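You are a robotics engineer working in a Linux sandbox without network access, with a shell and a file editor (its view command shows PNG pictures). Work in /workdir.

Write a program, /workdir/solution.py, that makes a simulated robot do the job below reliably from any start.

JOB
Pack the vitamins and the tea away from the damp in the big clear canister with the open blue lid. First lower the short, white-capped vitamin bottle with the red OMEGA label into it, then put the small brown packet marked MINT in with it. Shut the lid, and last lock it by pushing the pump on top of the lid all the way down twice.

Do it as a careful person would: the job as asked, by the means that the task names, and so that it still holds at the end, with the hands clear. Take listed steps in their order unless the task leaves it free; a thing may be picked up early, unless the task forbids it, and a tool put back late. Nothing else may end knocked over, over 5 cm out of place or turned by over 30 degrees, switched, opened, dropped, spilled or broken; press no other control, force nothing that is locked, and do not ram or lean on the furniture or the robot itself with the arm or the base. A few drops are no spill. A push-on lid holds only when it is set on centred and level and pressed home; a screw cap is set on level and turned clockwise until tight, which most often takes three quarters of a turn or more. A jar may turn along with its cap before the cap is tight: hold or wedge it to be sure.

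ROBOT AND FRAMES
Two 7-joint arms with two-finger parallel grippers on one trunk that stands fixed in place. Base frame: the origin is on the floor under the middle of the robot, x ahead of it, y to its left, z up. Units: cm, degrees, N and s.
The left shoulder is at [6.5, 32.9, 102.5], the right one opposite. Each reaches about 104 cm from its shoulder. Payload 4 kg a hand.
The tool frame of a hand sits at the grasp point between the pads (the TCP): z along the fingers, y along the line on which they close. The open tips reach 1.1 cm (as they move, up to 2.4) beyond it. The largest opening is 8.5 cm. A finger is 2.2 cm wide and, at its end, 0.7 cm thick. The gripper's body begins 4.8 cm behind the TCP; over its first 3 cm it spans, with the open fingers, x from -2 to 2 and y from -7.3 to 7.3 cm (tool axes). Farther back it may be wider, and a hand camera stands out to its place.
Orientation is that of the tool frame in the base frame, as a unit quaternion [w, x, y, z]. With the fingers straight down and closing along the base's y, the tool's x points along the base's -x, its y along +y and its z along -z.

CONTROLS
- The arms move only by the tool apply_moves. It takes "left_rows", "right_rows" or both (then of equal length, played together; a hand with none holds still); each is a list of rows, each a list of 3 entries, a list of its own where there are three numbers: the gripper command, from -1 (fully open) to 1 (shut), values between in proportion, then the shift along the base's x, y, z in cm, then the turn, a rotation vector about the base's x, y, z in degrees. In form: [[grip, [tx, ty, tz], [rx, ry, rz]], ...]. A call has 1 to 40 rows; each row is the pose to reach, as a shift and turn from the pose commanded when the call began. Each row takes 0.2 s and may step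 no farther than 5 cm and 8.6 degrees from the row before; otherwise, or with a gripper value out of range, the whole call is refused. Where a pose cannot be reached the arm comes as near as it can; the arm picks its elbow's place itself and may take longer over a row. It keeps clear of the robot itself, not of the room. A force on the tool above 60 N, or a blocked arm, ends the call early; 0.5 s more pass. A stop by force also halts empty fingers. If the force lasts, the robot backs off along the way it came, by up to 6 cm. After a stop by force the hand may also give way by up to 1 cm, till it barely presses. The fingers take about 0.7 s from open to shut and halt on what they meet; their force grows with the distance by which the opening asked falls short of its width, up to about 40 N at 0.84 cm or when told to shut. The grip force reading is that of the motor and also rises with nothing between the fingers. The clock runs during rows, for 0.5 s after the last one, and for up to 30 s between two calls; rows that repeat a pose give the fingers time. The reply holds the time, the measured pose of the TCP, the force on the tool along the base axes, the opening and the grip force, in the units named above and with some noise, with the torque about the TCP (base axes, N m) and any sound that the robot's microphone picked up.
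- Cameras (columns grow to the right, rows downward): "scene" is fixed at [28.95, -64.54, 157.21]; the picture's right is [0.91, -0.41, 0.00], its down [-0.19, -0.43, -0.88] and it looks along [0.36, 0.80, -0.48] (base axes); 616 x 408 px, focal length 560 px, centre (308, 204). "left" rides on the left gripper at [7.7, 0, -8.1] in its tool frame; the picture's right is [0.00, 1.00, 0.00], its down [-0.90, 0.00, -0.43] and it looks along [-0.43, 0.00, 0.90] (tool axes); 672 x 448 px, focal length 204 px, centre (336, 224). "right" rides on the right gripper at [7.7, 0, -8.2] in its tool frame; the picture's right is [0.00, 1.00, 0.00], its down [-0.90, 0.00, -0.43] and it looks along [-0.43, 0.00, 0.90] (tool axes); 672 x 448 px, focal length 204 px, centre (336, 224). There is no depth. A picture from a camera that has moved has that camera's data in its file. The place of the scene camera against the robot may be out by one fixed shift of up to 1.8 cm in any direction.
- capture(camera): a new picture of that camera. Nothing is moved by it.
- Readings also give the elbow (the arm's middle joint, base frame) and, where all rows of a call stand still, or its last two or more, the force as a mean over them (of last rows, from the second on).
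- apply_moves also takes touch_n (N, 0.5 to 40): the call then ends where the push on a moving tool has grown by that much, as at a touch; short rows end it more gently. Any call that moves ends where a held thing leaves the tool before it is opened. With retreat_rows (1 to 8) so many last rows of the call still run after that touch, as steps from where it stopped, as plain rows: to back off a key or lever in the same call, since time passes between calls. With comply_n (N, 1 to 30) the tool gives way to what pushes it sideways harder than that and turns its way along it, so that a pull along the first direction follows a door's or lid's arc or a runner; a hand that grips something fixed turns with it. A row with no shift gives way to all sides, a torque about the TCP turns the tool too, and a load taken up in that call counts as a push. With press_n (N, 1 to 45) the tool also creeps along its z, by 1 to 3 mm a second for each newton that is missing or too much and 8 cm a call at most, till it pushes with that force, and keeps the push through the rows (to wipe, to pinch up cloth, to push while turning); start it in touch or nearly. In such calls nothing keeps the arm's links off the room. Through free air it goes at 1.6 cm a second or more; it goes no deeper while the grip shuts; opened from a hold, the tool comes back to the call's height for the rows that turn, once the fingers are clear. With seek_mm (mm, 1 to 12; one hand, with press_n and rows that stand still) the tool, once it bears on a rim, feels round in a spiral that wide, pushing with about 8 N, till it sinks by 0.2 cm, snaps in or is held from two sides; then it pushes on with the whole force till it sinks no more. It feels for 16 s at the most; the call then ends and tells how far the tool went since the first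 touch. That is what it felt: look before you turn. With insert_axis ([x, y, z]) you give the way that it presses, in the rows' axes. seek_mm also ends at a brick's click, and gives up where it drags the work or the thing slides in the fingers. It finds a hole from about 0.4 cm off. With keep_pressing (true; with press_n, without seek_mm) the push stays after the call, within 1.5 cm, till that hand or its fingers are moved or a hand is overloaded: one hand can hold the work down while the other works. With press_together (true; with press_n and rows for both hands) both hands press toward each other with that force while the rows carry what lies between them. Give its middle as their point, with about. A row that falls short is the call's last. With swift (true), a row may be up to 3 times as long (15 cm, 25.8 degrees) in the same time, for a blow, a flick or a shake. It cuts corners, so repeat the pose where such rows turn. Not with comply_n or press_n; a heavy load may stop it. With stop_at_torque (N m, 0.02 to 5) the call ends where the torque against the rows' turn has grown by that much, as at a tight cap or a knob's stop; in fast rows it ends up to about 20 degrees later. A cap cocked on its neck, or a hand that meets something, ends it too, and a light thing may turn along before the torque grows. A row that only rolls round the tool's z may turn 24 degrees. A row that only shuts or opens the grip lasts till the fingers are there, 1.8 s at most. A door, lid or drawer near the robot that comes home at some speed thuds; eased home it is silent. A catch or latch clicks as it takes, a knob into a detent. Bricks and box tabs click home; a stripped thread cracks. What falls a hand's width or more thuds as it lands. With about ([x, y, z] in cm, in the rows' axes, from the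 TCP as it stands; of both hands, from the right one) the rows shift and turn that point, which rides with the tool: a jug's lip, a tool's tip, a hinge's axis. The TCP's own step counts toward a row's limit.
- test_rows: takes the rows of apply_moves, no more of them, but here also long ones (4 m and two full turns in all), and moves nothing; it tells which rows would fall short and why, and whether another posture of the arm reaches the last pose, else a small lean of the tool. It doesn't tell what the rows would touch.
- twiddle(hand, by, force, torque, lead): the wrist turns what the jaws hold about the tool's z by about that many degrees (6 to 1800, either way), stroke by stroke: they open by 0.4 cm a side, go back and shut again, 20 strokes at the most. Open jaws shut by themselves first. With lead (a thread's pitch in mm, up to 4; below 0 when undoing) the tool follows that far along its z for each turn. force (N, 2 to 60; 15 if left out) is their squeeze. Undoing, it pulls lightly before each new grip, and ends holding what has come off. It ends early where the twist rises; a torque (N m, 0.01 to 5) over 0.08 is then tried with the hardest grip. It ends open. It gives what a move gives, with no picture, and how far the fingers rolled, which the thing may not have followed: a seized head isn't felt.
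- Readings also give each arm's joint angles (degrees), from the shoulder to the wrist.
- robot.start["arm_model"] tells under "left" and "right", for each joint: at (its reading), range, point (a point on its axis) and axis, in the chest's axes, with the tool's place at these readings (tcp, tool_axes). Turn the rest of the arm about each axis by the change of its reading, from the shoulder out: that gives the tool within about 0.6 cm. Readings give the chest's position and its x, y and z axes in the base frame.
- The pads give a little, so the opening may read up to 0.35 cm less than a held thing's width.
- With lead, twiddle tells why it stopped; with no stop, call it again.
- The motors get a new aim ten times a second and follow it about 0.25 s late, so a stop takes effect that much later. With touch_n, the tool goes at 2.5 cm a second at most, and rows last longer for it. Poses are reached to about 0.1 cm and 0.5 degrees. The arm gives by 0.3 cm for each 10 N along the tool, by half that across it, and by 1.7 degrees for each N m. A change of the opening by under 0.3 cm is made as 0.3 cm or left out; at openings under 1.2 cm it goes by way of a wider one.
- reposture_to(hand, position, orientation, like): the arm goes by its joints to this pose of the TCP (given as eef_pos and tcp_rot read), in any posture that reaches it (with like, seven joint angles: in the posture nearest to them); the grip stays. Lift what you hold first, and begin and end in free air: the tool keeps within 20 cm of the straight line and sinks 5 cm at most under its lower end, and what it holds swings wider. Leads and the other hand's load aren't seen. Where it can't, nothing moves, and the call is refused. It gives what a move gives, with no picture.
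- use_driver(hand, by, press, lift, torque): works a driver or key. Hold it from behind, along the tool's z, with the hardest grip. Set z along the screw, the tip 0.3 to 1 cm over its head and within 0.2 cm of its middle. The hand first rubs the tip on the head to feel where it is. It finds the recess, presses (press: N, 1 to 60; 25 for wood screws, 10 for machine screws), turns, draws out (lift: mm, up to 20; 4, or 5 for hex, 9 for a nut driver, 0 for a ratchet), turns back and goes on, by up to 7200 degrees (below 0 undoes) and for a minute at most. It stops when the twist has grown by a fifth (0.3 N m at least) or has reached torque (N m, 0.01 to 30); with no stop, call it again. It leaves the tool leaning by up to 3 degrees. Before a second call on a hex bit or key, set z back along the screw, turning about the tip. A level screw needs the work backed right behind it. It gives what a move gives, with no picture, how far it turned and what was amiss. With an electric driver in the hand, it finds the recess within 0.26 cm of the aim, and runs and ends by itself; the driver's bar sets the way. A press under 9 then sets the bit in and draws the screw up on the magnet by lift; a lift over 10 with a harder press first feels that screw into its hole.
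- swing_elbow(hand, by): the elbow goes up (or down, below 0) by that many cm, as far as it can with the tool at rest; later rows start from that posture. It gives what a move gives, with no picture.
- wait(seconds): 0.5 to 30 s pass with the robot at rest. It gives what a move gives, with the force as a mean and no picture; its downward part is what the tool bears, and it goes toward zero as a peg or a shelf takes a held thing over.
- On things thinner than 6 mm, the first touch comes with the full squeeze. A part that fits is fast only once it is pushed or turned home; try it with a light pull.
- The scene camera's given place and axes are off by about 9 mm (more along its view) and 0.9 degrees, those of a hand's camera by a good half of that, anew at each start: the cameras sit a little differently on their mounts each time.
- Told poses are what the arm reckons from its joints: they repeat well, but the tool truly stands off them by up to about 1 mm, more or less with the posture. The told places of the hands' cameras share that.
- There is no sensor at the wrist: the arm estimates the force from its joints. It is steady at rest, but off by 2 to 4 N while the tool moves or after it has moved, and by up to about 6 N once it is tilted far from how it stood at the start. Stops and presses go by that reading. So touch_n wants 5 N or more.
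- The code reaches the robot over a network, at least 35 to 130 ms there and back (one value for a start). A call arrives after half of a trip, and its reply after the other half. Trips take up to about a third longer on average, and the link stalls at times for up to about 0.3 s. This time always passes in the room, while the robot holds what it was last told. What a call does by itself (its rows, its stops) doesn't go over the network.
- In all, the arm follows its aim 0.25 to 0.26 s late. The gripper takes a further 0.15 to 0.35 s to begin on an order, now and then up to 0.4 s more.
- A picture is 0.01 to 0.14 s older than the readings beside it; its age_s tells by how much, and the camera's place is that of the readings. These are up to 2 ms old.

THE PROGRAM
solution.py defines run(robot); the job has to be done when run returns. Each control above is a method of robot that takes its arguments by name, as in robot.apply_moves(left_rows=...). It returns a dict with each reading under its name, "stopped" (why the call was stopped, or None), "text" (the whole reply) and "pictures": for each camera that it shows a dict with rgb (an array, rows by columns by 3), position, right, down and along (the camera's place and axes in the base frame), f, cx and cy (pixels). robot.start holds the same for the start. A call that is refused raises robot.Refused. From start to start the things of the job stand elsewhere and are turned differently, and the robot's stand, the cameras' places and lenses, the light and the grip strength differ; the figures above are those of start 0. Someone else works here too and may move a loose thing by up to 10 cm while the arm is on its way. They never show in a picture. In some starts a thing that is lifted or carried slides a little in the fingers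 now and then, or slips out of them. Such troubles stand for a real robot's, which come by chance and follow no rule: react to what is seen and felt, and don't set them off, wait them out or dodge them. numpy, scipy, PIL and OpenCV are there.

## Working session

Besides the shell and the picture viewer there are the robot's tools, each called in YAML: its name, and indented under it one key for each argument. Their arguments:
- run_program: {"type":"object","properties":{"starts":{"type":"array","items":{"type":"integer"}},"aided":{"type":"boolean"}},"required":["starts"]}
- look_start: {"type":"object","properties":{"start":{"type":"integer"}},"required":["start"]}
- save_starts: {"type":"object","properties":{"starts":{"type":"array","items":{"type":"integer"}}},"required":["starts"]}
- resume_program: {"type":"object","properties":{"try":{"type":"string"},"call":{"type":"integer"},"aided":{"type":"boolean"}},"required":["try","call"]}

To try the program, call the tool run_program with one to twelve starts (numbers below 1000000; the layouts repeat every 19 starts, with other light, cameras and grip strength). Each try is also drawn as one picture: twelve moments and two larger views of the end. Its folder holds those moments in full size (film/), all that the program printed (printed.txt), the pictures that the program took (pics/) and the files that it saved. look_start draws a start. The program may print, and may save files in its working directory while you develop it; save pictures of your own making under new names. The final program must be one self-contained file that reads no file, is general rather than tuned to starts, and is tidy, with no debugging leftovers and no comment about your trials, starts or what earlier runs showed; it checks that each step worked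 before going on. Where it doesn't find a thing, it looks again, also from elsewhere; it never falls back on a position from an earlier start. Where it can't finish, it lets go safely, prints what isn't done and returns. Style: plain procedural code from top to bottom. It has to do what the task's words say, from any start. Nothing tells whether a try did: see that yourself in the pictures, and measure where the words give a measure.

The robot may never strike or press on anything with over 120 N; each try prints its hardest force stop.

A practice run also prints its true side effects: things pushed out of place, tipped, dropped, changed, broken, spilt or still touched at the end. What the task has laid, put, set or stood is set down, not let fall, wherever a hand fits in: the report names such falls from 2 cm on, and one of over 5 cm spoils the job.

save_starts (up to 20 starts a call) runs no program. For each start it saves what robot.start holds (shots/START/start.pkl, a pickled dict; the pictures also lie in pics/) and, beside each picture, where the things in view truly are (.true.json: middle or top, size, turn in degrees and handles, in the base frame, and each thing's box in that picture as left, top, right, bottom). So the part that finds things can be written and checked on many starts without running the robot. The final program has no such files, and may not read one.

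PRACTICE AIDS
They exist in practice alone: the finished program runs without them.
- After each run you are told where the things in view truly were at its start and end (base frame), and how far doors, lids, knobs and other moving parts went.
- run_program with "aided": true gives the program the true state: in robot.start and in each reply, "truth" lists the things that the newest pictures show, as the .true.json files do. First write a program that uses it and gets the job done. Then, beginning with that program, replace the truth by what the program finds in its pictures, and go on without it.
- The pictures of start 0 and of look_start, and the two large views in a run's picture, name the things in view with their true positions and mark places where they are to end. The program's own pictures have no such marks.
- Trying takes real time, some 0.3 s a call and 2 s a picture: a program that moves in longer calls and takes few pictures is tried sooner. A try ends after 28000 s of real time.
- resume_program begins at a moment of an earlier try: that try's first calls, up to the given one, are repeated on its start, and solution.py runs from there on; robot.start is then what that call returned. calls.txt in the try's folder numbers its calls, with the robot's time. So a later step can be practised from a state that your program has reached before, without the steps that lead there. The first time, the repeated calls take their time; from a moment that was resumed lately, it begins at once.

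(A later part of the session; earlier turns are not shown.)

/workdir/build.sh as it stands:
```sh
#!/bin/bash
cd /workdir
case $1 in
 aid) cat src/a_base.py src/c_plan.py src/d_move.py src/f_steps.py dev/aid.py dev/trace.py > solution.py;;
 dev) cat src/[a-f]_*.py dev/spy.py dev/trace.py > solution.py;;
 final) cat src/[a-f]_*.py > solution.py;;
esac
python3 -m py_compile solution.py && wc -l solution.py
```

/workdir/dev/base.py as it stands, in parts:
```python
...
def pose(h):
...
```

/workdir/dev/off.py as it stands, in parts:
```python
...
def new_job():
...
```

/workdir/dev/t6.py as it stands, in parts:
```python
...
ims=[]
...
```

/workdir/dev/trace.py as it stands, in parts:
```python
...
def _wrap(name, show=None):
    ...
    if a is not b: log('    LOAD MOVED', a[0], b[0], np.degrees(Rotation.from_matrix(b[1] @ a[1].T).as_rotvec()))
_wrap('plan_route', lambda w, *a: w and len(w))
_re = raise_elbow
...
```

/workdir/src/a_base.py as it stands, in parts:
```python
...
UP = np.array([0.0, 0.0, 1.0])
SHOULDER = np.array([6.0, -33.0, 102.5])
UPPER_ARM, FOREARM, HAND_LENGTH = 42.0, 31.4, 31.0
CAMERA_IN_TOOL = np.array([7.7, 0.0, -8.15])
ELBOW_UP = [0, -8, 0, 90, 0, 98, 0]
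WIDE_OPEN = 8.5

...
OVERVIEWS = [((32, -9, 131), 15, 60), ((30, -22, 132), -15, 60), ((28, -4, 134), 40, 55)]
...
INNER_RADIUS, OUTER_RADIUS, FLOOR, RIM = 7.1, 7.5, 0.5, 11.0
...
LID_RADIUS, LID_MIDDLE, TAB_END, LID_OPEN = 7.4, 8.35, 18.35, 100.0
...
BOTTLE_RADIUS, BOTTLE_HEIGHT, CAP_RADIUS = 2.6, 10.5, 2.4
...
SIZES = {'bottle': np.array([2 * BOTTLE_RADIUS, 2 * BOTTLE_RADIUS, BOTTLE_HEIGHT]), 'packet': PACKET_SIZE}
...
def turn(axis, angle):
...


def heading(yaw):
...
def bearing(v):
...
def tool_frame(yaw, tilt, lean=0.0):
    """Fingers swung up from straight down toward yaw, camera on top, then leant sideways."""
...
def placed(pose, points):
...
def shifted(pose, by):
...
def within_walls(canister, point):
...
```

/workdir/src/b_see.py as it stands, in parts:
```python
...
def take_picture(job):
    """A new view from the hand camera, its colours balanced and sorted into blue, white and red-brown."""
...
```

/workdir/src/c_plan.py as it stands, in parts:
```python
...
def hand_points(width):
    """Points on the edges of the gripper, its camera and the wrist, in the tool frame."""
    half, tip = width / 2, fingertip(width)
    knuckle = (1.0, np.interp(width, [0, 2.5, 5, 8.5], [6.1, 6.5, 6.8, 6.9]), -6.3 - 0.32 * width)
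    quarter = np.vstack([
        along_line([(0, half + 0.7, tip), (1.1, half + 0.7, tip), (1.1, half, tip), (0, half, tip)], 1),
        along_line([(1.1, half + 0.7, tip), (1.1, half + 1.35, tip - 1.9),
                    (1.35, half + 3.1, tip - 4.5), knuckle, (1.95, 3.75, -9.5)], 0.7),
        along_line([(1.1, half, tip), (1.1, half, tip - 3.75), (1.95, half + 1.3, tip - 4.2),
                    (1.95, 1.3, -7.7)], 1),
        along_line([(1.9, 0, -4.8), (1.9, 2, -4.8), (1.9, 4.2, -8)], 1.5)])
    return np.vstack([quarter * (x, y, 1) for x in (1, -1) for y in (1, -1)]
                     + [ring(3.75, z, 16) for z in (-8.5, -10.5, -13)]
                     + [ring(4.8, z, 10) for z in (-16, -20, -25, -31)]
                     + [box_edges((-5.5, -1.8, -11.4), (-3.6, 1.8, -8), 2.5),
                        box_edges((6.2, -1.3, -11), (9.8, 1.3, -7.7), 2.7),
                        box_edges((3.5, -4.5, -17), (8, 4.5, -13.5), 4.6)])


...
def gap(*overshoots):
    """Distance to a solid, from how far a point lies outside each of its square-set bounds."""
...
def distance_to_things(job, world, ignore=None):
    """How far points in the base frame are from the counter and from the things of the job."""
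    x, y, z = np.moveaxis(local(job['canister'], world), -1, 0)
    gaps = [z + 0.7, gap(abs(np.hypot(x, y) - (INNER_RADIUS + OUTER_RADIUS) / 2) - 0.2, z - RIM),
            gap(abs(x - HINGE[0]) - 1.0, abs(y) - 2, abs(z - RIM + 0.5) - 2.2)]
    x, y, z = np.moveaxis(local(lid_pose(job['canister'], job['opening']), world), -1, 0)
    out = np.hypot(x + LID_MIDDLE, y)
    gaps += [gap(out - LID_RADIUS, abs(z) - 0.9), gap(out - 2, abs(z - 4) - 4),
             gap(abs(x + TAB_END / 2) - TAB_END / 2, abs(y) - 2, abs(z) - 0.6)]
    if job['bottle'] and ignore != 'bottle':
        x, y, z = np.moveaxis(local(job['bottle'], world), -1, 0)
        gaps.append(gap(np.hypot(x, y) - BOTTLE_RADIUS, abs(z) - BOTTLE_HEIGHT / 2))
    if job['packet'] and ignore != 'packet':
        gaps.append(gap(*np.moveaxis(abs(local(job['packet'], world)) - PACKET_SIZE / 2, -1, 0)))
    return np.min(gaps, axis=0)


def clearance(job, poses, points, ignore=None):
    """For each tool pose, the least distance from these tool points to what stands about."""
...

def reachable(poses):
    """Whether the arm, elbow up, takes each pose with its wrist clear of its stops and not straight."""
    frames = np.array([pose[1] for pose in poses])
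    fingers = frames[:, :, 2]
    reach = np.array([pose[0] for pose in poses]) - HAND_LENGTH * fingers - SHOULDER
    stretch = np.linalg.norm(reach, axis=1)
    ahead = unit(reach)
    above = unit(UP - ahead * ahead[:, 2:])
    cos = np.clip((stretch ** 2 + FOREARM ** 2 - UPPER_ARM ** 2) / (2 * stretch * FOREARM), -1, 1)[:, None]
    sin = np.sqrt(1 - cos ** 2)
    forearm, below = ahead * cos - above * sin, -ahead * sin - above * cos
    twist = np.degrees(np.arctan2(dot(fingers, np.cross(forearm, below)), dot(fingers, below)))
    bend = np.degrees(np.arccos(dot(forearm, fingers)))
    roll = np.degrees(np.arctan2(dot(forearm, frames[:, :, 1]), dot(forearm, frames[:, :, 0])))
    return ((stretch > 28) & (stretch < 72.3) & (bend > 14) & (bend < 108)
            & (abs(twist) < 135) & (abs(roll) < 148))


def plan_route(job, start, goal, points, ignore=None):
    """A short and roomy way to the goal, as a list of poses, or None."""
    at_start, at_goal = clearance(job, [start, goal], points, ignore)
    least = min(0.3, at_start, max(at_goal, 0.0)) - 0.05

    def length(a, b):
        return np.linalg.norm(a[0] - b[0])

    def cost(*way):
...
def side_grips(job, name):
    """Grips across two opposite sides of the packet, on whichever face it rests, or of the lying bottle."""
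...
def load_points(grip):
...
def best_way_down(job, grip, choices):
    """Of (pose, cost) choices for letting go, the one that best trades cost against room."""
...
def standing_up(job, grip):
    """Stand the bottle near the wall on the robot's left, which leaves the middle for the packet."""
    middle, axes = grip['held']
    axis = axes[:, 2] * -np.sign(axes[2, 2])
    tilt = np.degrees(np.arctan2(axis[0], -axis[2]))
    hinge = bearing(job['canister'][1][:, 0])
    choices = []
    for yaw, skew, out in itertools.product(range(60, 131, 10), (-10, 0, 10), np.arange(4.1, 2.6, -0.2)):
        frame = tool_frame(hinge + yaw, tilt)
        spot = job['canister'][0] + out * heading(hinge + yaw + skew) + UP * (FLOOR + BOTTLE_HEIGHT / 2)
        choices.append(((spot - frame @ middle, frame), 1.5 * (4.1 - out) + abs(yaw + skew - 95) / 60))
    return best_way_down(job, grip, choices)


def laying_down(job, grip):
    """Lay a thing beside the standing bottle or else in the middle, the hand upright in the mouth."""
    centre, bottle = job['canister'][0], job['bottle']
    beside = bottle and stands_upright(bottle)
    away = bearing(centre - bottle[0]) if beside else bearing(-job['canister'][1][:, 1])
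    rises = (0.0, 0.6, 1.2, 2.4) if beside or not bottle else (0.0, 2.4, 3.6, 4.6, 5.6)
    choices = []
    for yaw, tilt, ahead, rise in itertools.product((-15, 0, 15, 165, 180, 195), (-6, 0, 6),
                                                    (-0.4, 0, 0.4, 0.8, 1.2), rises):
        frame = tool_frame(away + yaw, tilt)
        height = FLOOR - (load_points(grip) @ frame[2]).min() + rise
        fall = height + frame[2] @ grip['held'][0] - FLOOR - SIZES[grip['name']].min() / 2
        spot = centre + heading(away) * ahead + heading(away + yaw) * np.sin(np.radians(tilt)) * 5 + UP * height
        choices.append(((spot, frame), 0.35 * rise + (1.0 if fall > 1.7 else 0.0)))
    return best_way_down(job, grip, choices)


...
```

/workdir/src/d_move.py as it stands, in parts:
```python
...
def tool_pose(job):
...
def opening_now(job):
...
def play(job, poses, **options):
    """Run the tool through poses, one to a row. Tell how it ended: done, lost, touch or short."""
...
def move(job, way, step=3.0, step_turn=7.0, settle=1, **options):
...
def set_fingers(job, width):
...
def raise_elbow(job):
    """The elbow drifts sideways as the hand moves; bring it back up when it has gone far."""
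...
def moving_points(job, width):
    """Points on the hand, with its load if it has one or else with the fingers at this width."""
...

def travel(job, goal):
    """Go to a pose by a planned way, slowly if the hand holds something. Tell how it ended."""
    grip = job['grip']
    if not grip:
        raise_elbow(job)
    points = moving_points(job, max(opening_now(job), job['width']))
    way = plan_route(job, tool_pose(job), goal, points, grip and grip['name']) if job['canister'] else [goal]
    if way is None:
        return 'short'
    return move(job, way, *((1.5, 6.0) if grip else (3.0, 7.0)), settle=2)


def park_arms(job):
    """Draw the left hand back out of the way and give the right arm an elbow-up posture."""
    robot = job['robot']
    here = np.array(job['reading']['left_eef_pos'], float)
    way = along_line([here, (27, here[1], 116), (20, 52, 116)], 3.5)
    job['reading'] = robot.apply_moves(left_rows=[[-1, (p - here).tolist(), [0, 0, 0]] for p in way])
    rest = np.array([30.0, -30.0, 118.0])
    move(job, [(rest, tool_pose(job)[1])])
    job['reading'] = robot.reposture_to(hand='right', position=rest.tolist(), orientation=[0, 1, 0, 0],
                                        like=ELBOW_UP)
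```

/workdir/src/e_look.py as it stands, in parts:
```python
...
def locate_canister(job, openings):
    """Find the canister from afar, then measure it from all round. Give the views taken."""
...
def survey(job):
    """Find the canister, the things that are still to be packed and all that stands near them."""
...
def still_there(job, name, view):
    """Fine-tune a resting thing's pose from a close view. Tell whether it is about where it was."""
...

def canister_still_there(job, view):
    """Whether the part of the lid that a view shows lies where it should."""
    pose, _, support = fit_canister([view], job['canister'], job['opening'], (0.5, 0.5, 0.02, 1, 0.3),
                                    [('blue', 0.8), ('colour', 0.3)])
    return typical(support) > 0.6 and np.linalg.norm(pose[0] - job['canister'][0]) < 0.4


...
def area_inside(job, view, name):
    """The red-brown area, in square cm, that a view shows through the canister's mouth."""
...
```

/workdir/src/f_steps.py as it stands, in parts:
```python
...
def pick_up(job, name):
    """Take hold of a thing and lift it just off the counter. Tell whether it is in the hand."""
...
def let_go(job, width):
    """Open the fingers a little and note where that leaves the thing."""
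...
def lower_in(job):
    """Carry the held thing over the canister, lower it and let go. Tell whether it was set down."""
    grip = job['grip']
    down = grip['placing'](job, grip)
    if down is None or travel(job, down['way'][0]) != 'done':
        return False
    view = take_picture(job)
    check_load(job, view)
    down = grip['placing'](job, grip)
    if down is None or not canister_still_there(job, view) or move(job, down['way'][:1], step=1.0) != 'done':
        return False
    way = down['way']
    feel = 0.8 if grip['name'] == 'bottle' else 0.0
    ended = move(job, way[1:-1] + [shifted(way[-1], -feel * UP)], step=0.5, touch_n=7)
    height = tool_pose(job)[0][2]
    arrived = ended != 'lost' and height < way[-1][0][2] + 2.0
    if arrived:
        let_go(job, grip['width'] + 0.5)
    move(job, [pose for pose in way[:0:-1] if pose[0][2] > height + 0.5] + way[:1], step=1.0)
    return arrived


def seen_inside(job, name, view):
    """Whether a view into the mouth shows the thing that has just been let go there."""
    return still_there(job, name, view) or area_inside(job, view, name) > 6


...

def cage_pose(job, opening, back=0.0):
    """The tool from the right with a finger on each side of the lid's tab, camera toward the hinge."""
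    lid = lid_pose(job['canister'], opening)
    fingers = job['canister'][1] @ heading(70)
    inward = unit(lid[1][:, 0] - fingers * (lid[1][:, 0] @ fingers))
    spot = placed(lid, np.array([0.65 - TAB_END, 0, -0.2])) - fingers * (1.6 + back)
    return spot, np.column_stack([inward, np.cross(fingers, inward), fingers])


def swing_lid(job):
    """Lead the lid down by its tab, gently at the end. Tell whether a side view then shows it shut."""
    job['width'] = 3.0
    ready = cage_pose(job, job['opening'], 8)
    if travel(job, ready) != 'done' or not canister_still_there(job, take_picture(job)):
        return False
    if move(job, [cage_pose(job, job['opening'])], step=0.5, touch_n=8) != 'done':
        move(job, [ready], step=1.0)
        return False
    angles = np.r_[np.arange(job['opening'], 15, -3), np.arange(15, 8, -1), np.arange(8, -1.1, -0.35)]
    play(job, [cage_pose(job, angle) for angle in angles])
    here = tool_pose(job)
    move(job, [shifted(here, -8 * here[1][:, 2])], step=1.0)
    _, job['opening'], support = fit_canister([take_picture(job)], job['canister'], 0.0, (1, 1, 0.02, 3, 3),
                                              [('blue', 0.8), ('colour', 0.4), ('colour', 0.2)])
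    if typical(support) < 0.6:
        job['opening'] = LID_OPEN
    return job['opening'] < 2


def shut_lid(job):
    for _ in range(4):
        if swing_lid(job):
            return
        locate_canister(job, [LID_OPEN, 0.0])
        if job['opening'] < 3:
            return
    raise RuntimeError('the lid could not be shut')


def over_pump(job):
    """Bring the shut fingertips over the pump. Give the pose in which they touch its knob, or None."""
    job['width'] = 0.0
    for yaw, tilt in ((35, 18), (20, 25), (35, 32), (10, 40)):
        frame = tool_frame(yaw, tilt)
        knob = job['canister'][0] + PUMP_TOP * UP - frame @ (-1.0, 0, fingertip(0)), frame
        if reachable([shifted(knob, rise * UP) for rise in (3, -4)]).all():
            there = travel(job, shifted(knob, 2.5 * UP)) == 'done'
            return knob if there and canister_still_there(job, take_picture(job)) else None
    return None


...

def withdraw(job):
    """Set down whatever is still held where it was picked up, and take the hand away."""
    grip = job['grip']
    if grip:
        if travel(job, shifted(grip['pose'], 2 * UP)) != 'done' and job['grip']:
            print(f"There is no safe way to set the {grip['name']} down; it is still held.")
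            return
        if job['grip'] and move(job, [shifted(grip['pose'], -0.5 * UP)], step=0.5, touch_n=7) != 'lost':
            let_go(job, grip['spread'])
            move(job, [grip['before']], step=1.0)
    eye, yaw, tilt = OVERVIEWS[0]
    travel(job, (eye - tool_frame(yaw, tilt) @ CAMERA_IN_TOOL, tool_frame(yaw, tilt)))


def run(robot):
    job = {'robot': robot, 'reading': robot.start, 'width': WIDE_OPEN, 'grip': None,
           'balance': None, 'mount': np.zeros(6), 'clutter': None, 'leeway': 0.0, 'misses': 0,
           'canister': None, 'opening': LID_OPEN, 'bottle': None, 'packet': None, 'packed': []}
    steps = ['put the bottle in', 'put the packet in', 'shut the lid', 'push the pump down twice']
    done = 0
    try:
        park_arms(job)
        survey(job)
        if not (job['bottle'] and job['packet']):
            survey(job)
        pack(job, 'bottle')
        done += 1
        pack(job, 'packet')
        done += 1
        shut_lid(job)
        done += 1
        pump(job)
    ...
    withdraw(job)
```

```bash
cd /workdir; cat > dev/ed.py <<'E'
def sub(f, old, new):
    f='/workdir/src/'+f; s=open(f).read(); assert s.count(old)==1, (f, old, s.count(old)); open(f,'w').write(s.replace(old,new))
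def cut(f, a, b, new):
    f='/workdir/src/'+f; s=open(f).read(); assert s.count(a)==1,(f,a,s.count(a)); i=s.index(a); j=s.index(b,i) if b else len(s); open(f,'w').write(s[:i]+new+s[j:])
E
cd dev; python3 - <<'E'
from ed import *
sub('c_plan.py', "knuckle = (1.0, np.interp(width, [0, 2.5, 5, 8.5], [6.1, 6.5, 6.8, 6.9]), -6.3 - 0.32 * width)",
                 "knuckle = (1.35, np.interp(width, [0, 2.5, 5, 8.5], [6.1, 6.5, 6.85, 6.9]), -6.0 - 0.32 * width)")
sub('c_plan.py', "        gaps.append(gap(np.hypot(x, y) - BOTTLE_RADIUS, abs(z) - BOTTLE_HEIGHT / 2))\n",
 "        radius = np.where(z > 3, CAP_RADIUS - 0.1, BOTTLE_RADIUS)\n        gaps.append(gap(np.hypot(x, y) - radius, abs(z) - BOTTLE_HEIGHT / 2))\n")
cut('c_plan.py', "def reachable(poses):", "def plan_route(", '''def elbow_up_joints(poses):
    """The arm's joint angles for each pose, with the elbow straight up."""
    frames = np.array([pose[1] for pose in poses])
    reach = np.array([pose[0] for pose in poses]) - HAND_LENGTH * frames[:, :, 2] - SHOULDER
    stretch = np.linalg.norm(reach, axis=1)
    elbow = np.arccos(np.clip((stretch ** 2 - UPPER_ARM ** 2 - FOREARM ** 2) / (2 * UPPER_ARM * FOREARM), -1, 1))
    pan = np.arctan2(reach[:, 1], reach[:, 0])
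    lean = np.arccos(reach[:, 2] / stretch) - np.arctan2(FOREARM * np.sin(elbow), UPPER_ARM + FOREARM * np.cos(elbow))
    forearm = Rotation.from_euler('ZY', np.c_[pan, lean + elbow])
    wrist = (forearm.inv() * Rotation.from_matrix(frames * [-1, -1, 1])).as_euler('ZYZ')
    return np.degrees(np.c_[pan, lean, 0 * pan, elbow, wrist]) * JOINT_SIGNS


def poses_at(joints):
    """The tool's pose for each row of joint angles."""
    angles = np.radians(joints) * JOINT_SIGNS
    upper = Rotation.from_euler('ZY', angles[:, :2])
    fore = upper * Rotation.from_euler('ZY', angles[:, 2:4])
    hand = fore * Rotation.from_euler('ZYZ', angles[:, 4:])
    spots = SHOULDER + upper.apply(UPPER_ARM * UP) + fore.apply(FOREARM * UP) + hand.apply(HAND_LENGTH * UP)
    return list(zip(spots, hand.as_matrix() * [-1, -1, 1]))


def reachable(poses):
    """Whether the arm, elbow up, takes each pose with elbow and wrist clear of their stops and not straight."""
    elbow, twist, bend, roll = elbow_up_joints(poses)[:, 3:].T
    return (elbow > 20) & (elbow < 138) & (bend > 14) & (bend < 108) & (abs(twist) < 135) & (abs(roll) < 148)


''')
sub('a_base.py', "ELBOW_UP = [0, -8, 0, 90, 0, 98, 0]\n", "JOINT_SIGNS = np.array([1, 1, -1, 1, -1, 1, -1])\n")
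cut('c_plan.py', "    rises = (0.0, 0.6, 1.2, 2.4) if beside", "    return best_way_down(job, grip, choices)\n\n\ndef choose_grip", '''    resting = FLOOR + SIZES[grip['name']].min() / 2 + (2 * BOTTLE_RADIUS if bottle and not beside else 0)
    choices = []
    for yaw, tilt in itertools.product((-15, 0, 15, 165, 180, 195), (-6, 0, 6)):
        frame = tool_frame(away + yaw, tilt)
        touching = FLOOR - (load_points(grip) @ frame[2]).min()
        settled = resting - frame[2] @ grip['held'][0]
        for ahead, height in itertools.product((-0.3, 0, 0.3, 0.6, 1.0),
                                               {max(touching, settled + fall) for fall in (0.3, 1.0, 1.6, 3.0)}):
            spot = centre + heading(away) * ahead + heading(away + yaw) * np.sin(np.radians(tilt)) * (RIM - height)
            choices.append(((spot + UP * height, frame), 0.1 * (height - touching) + (height - settled > 1.8)))
''')
cut('d_move.py', "def travel(job, goal):", "    way = plan_route", '''def go_by_joints(job, goal):
    """Reach a pose by plain joint moves, elbow up. Tell whether the arm took that way."""
    position, (x, y, z, w) = goal[0].tolist(), Rotation.from_matrix(goal[1]).as_quat().tolist()
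    try:
        job['reading'] = job['robot'].reposture_to(hand='right', position=position, orientation=[w, x, y, z],
                                                   like=elbow_up_joints([goal])[0].tolist())
    except job['robot'].Refused:
        return False
    return not job['reading']['stopped']


def travel(job, goal):
    """Go to a pose by a planned way, slowly if the hand holds something. Tell how it ended."""
    grip = job['grip']
    points = moving_points(job, max(opening_now(job), job['width']))
    joints = np.linspace(job['reading']['right_joint angles'], elbow_up_joints([goal])[0], 25)
    if joints[:, 1].min() < 12:
        # With the upper arm near upright, a straight move can wind the shoulder up against its stop.
        arc = poses_at(joints)
        sag = min(arc[0][0][2], arc[-1][0][2]) - min(pose[0][2] for pose in arc)
        if sag < 2 and (not job['canister'] or clearance(job, arc, points).min() > 2.5) and go_by_joints(job, goal):
            return play(job, [goal] * 2)
    if not grip:
        raise_elbow(job)
''')
cut('d_move.py', "    rest = np.array([30.0", None, '''    rest = np.array([30.0, -30.0, 118.0])
    move(job, [(rest, tool_pose(job)[1])])
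    if not go_by_joints(job, (rest, tool_frame(0, 0))):
        raise RuntimeError('the right arm could not take its working posture')
''')
sub('e_look.py', "def canister_still_there(job, view):", "def canister_still_there(job, view, within):")
sub('e_look.py', "job['canister'][0]) < 0.4", "job['canister'][0]) < within")
sub('f_steps.py', "    if down is None or not canister_still_there(job, view) or move(job, down['way'][:1], step=1.0) != 'done':",
  "    if down is None or not canister_still_there(job, view, 0.45) or move(job, down['way'][:1], step=1.0) != 'done':")
sub('f_steps.py', "not canister_still_there(job, take_picture(job)):", "not canister_still_there(job, take_picture(job), 0.7):")
sub('f_steps.py', "there and canister_still_there(job, take_picture(job)) else", "there and canister_still_there(job, take_picture(job), 0.7) else")
cut('f_steps.py', "    height = tool_pose(job)[0][2]\n    arrived", "def seen_inside", '''    arrived = ended != 'lost' and tool_pose(job)[0][2] < way[-1][0][2] + 2.0
    for _ in range(3 * arrived):
        let_go(job, grip['width'] + 0.5)
        if opening_now(job) > grip['width'] + 0.25:
            break
        # The knuckles have met the wall: take the thing again and open higher up.
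        set_fingers(job, grip['width'] - 1.4)
        move(job, [shifted(tool_pose(job), 1.0 * UP)], step=0.5)
    height = tool_pose(job)[0][2]
    move(job, [pose for pose in way[:0:-1] if pose[0][2] > height + 0.5] + way[:1], step=1.0)
    return arrived


''')
E
cat > t12.py <<'E'
from off import *
C=np.array([59.5,-8,91.])
for by,bx in ((3.9,-.5),(3.3,-.6),(4.3,-.1)):
  for py in (0,90):
    job=new_job(); job.update(canister=(C,np.eye(3)),opening=100,bottle=(C+(bx,by,5.75),np.eye(3)),packet=(C+(-3,15,1.22),turn('z',py)))
    G=[g for g in side_grips(job,'packet') if abs(bearing(g['pose'][1][:,0]))<5 and g['kind'][3]==0 and g['kind'][2]<1 and g['kind'][1] in (0,20,30,50)]
    for g in G:
        d=laying_down(job,g)
        if not d: print(by,g['kind'],None); continue
        p=d['way'][-1]; h=hand_points(g['width']+.5); j2=dict(job,bottle=None,packet=None)
        print(by,g['kind'],'w%.0f'%g['width'],p[0]-C,'y%.0f t%.0f'%(bearing(p[1][:,0]),np.degrees(np.arcsin(p[1][2,0]))),'room %.2f wall %.2f fall %.2f merit %.2f'%(d['room'],clearance(j2,d['way'],h).min(),placed(p,g['held'][0])[2]-91-1.72,d['merit']))
E
python3 t12.py
```

```text
3.9 (1, 0, -1, 0) w5 [ 0.08 -0.6   4.85] y-83 t0 room 0.33 wall 0.33 fall 1.61 merit 1.17
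3.9 (1, 0, 0, 0) None
3.9 (1, 20, -1, 0) w5 [ 0.15 -1.19  5.28] y-83 t6 room 0.40 wall 0.40 fall 1.61 merit 1.52
3.9 (1, 20, 0, 0) None
3.9 (1, 30, -1, 0) w5 [ 0.15 -1.15  5.63] y-83 t6 room 0.40 wall 0.45 fall 1.61 merit 1.56
3.9 (1, 30, 0, 0) w5 [ 0.21 -1.62  4.91] y97 t-6 room 0.20 wall 0.20 fall 1.53 merit 0.79
3.9 (1, 50, -1, 0) w5 [ 0.19 -1.49  6.19] y-83 t6 room 0.44 wall 0.44 fall 1.75 merit 1.75
3.9 (1, 50, 0, 0) w5 [ 0.19 -1.48  6.32] y97 t-6 room 0.44 wall 0.44 fall 3.00 merit 0.66
3.9 (0, 0, -1, 0) w6 [ 0.12 -0.97  4.54] y-83 t6 room 0.22 wall 0.22 fall 1.61 merit 0.73
3.9 (0, 0, 0, 0) w6 [ 0.16 -1.25  4.64] y97 t-6 room 0.14 wall 0.14 fall 1.61 merit 0.42
3.9 (0, 20, -1, 0) w6 [ 0.13 -0.99  4.36] y-83 t6 room 0.21 wall 0.21 fall 1.01 merit 0.80
3.9 (0, 20, 0, 0) None
3.9 (0, 30, -1, 0) w6 [ 0.12 -0.97  4.54] y-83 t6 room 0.22 wall 0.22 fall 0.92 merit 0.86
3.9 (0, 30, 0, 0) w6 [ 0.16 -1.24  4.78] y97 t-6 room 0.14 wall 0.14 fall 1.61 merit 0.54
3.9 (0, 50, -1, 0) w6 [ 0.15 -1.16  5.51] y-83 t6 room 0.22 wall 0.22 fall 1.61 merit 0.85
3.9 (0, 50, 0, 0) w6 [ 0.12 -0.96  4.65] y97 t-6 room 0.20 wall 0.22 fall 1.54 merit 0.82
3.3 (1, 0, -1, 0) w5 [ 0.3  -1.63  4.68] y-80 t6 room 0.19 wall 0.19 fall 1.61 merit 0.64
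3.3 (1, 0, 0, 0) None
3.3 (1, 20, -1, 0) w5 [ 0.29 -1.57  5.28] y-80 t6 room 0.26 wall 0.31 fall 1.61 merit 0.95
3.3 (1, 20, 0, 0) None
3.3 (1, 30, -1, 0) w5 [ 0.29 -1.59  5.14] y-80 t6 room 0.22 wall 0.22 fall 1.12 merit 0.89
3.3 (1, 30, 0, 0) None
3.3 (1, 50, -1, 0) None
3.3 (1, 50, 0, 0) w5 [ 0.29 -1.57  5.27] y100 t-6 room 0.26 wall 0.29 fall 1.95 merit 0.05
3.3 (0, 0, -1, 0) w6 [ 0.18 -0.98  6.05] y-80 t0 room 0.15 wall 0.15 fall 3.00 merit -0.72
3.3 (0, 0, 0, 0) None
3.3 (0, 20, -1, 0) w6 [ 0.27 -1.46  6.36] y-80 t6 room 0.15 wall 0.19 fall 3.01 merit -0.65
3.3 (0, 20, 0, 0) None
3.3 (0, 30, -1, 0) w6 [ 0.26 -1.43  6.63] y-80 t6 room 0.20 wall 0.20 fall 3.01 merit -0.41
3.3 (0, 30, 0, 0) None
3.3 (0, 50, -1, 0) w6 [ 0.28 -1.55  5.51] y-80 t6 room 0.10 wall 0.10 fall 1.61 merit 0.39
3.3 (0, 50, 0, 0) w6 [ 0.27 -1.49  6.12] y100 t-6 room 0.15 wall 0.15 fall 3.00 merit -0.57
4.3 (1, 0, -1, 0) w5 [ 0.02 -0.96  4.68] y-89 t6 room 0.40 wall 0.40 fall 1.61 merit 1.45
4.3 (1, 0, 0, 0) w5 [ 0.04 -1.64  4.84] y91 t-6 room 0.20 wall 0.20 fall 1.61 merit 0.66
4.3 (1, 20, -1, 0) w5 [ 0.02 -0.9   5.28] y-89 t6 room 0.47 wall 0.47 fall 1.61 merit 1.71
4.3 (1, 20, 0, 0) w5 [ 0.04 -1.64  4.9 ] y91 t-6 room 0.20 wall 0.20 fall 1.61 merit 0.76
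4.3 (1, 30, -1, 0) w5 [ 0.02 -0.86  5.63] y-89 t6 room 0.47 wall 0.53 fall 1.61 merit 1.75
4.3 (1, 30, 0, 0) w5 [ 0.04 -1.63  4.98] y91 t-6 room 0.20 wall 0.20 fall 1.61 merit 0.80
4.3 (1, 50, -1, 0) w5 [ 0.03 -1.1   6.19] y-89 t6 room 0.57 wall 0.57 fall 1.75 merit 1.80
4.3 (1, 50, 0, 0) w5 [ 0.02 -0.9   5.27] y91 t-6 room 0.46 wall 0.46 fall 1.95 merit 0.80
4.3 (0, 0, -1, 0) w6 [ 0.02 -0.68  4.54] y-89 t6 room 0.25 wall 0.25 fall 1.61 merit 0.87
4.3 (0, 0, 0, 0) w6 [ 0.02 -0.96  4.64] y91 t-6 room 0.22 wall 0.22 fall 1.61 merit 0.74
4.3 (0, 20, -1, 0) w6 [ 0.02 -0.93  4.96] y-89 t6 room 0.27 wall 0.27 fall 1.61 merit 0.99
4.3 (0, 20, 0, 0) w6 [ 0.02 -0.96  4.7 ] y91 t-6 room 0.14 wall 0.22 fall 1.61 merit 0.51
4.3 (0, 30, -1, 0) w6 [ 0.02 -0.67  4.63] y-89 t6 room 0.28 wall 0.28 fall 1.01 merit 1.10
4.3 (0, 30, 0, 0) w6 [ 0.02 -0.95  4.78] y91 t-6 room 0.22 wall 0.22 fall 1.61 merit 0.85
4.3 (0, 50, -1, 0) w6 [ 0.02 -0.87  5.51] y-89 t6 room 0.29 wall 0.29 fall 1.61 merit 1.15
4.3 (0, 50, 0, 0) w6 [ 0.02 -0.66  4.65] y91 t-6 room 0.27 wall 0.29 fall 1.54 merit 1.09
```

```bash
cd /workdir/dev; python3 - <<'E'
from ed import *
cut('f_steps.py', "def seen_inside(", "def cage_pose(", '''def put_back(job):
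    """Set the held thing down where it was picked up. Tell whether the hand is empty."""
    grip = job['grip']
    if travel(job, shifted(grip['pose'], 2.5 * UP)) == 'done':
        if move(job, [shifted(grip['pose'], -0.3 * UP)], step=0.5, touch_n=7) != 'lost':
            let_go(job, grip['spread'])
        move(job, [grip['before']], step=1.0)
    return not job['grip']


def seen_inside(job, name, view):
    """Whether a view into the mouth shows the thing that has just been let go there."""
    return still_there(job, name, view) or area_inside(job, view, name) > 6


def pack(job, name):
    """Bring a thing into the canister, looking anew whenever a step fails."""
    for _ in range(7):
        if job[name] and pick_up(job, name):
            placed_inside = lower_in(job)
            if job['grip']:
                locate_canister(job, [LID_OPEN])
                placed_inside = job['grip'] and lower_in(job)
            if placed_inside and seen_inside(job, name, take_picture(job)):
                return
            if job['grip'] and not put_back(job):
                break
            if tool_pose(job)[0][2] < job['canister'][0][2] + BOTTLE_HEIGHT + 5:
                travel(job, shifted(tool_pose(job), 5 * UP))
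        views = survey(job)
        if (within_walls(job['canister'], job[name][0]) if job[name] else
                max(area_inside(job, view, name) for view in views) > 6):
            return
    raise RuntimeError(f'the {name} could not be brought into the canister')


''')
cut('f_steps.py', "def withdraw(job):", "    eye, yaw, tilt = OVERVIEWS", '''def withdraw(job):
    """Set down whatever is still held and take the hand away."""
    if job['grip'] and not put_back(job):
        print(f"There is no safe way to set the {job['grip']['name']} down; it is still held.")
        return
''')
cut('f_steps.py', "        pack(job, 'bottle')\n", "        shut_lid(job)\n", '''        for name in ('bottle', 'packet'):
            pack(job, name)
            job['packed'].append(name)
            done += 1
''')
E
python3 - <<'E'
s=open('/workdir/dev/trace.py').read()
s=s.replace("_wrap('plan_route'","_wrap('go_by_joints', lambda o, job, g: (o, 't%.1f' % job['reading']['t'], np.round(job['reading']['right_joint angles']).astype(int), np.round(elbow_up_joints([g])[0]).astype(int)))\n_wrap('put_back', lambda o, *a: o)\n_wrap('plan_route'")
open('/workdir/dev/trace.py','w').write(s)
E
python3 t6.py 014_start{76,77,78,79,80,81,82,83,84,85}; cd ..; ./build.sh dev
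```

```text
014_start76 5.0s ('y40', 40, '1.31', 'true 1.30(NUIT)') ('y-19', (1, 50, -1, 0), '1.23', 'true 1.56(NUIT)')
014_start77 3.4s ('y20', 35, '0.57', 'true 0.68(bowl)') ('y-16', (0, 40, -1, 0), '1.46', 'true 2.57(NUIT)')
014_start78 3.4s ('y20', 35, '0.55', 'true 0.68(bowl)') ('y-9', (1, 50, -1, 0), '1.38', 'true 2.92(NUIT)')
014_start79 3.3s ('y20', 35, '0.45', 'true 0.68(bowl)') ('y-13', (0, 50, -1, 0), '0.34', 'true 0.90(NUIT)')
014_start80 1.3s ('y50', 25, '1.69', 'true 0.29(bowl)') ('y29', (1, 20, -1, 0), '1.45', 'true 4.79(NUIT)')
014_start81 3.7s ('y20', 45, '0.33', 'true 0.69(bowl)') ('y-7', (1, 20, -1, 0), '1.45', 'true 4.04(NUIT)')
014_start82 5.1s ('y60', 35, '0.52', 'true 0.95(box)') ('y0', (0, 30, -1, 0), '1.49', 'true 4.80(NUIT)')
014_start83 3.7s ('y0', 35, '0.79', 'true 0.83(bowl)') ('y-38', (1, 50, -1, 0), '1.30', 'true 1.49(NUIT)')
014_start84 3.6s ('y0', 35, '0.82', 'true 0.83(bowl)') ('y-23', (1, 50, -1, 0), '1.22', 'true 1.20(NUIT)')
014_start85 3.3s ('y20', 35, '0.57', 'true 0.68(bowl)') ('y89', (1, 0, -1, 0), '1.71', 'true 3.60(FER)')
1281 solution.py
```

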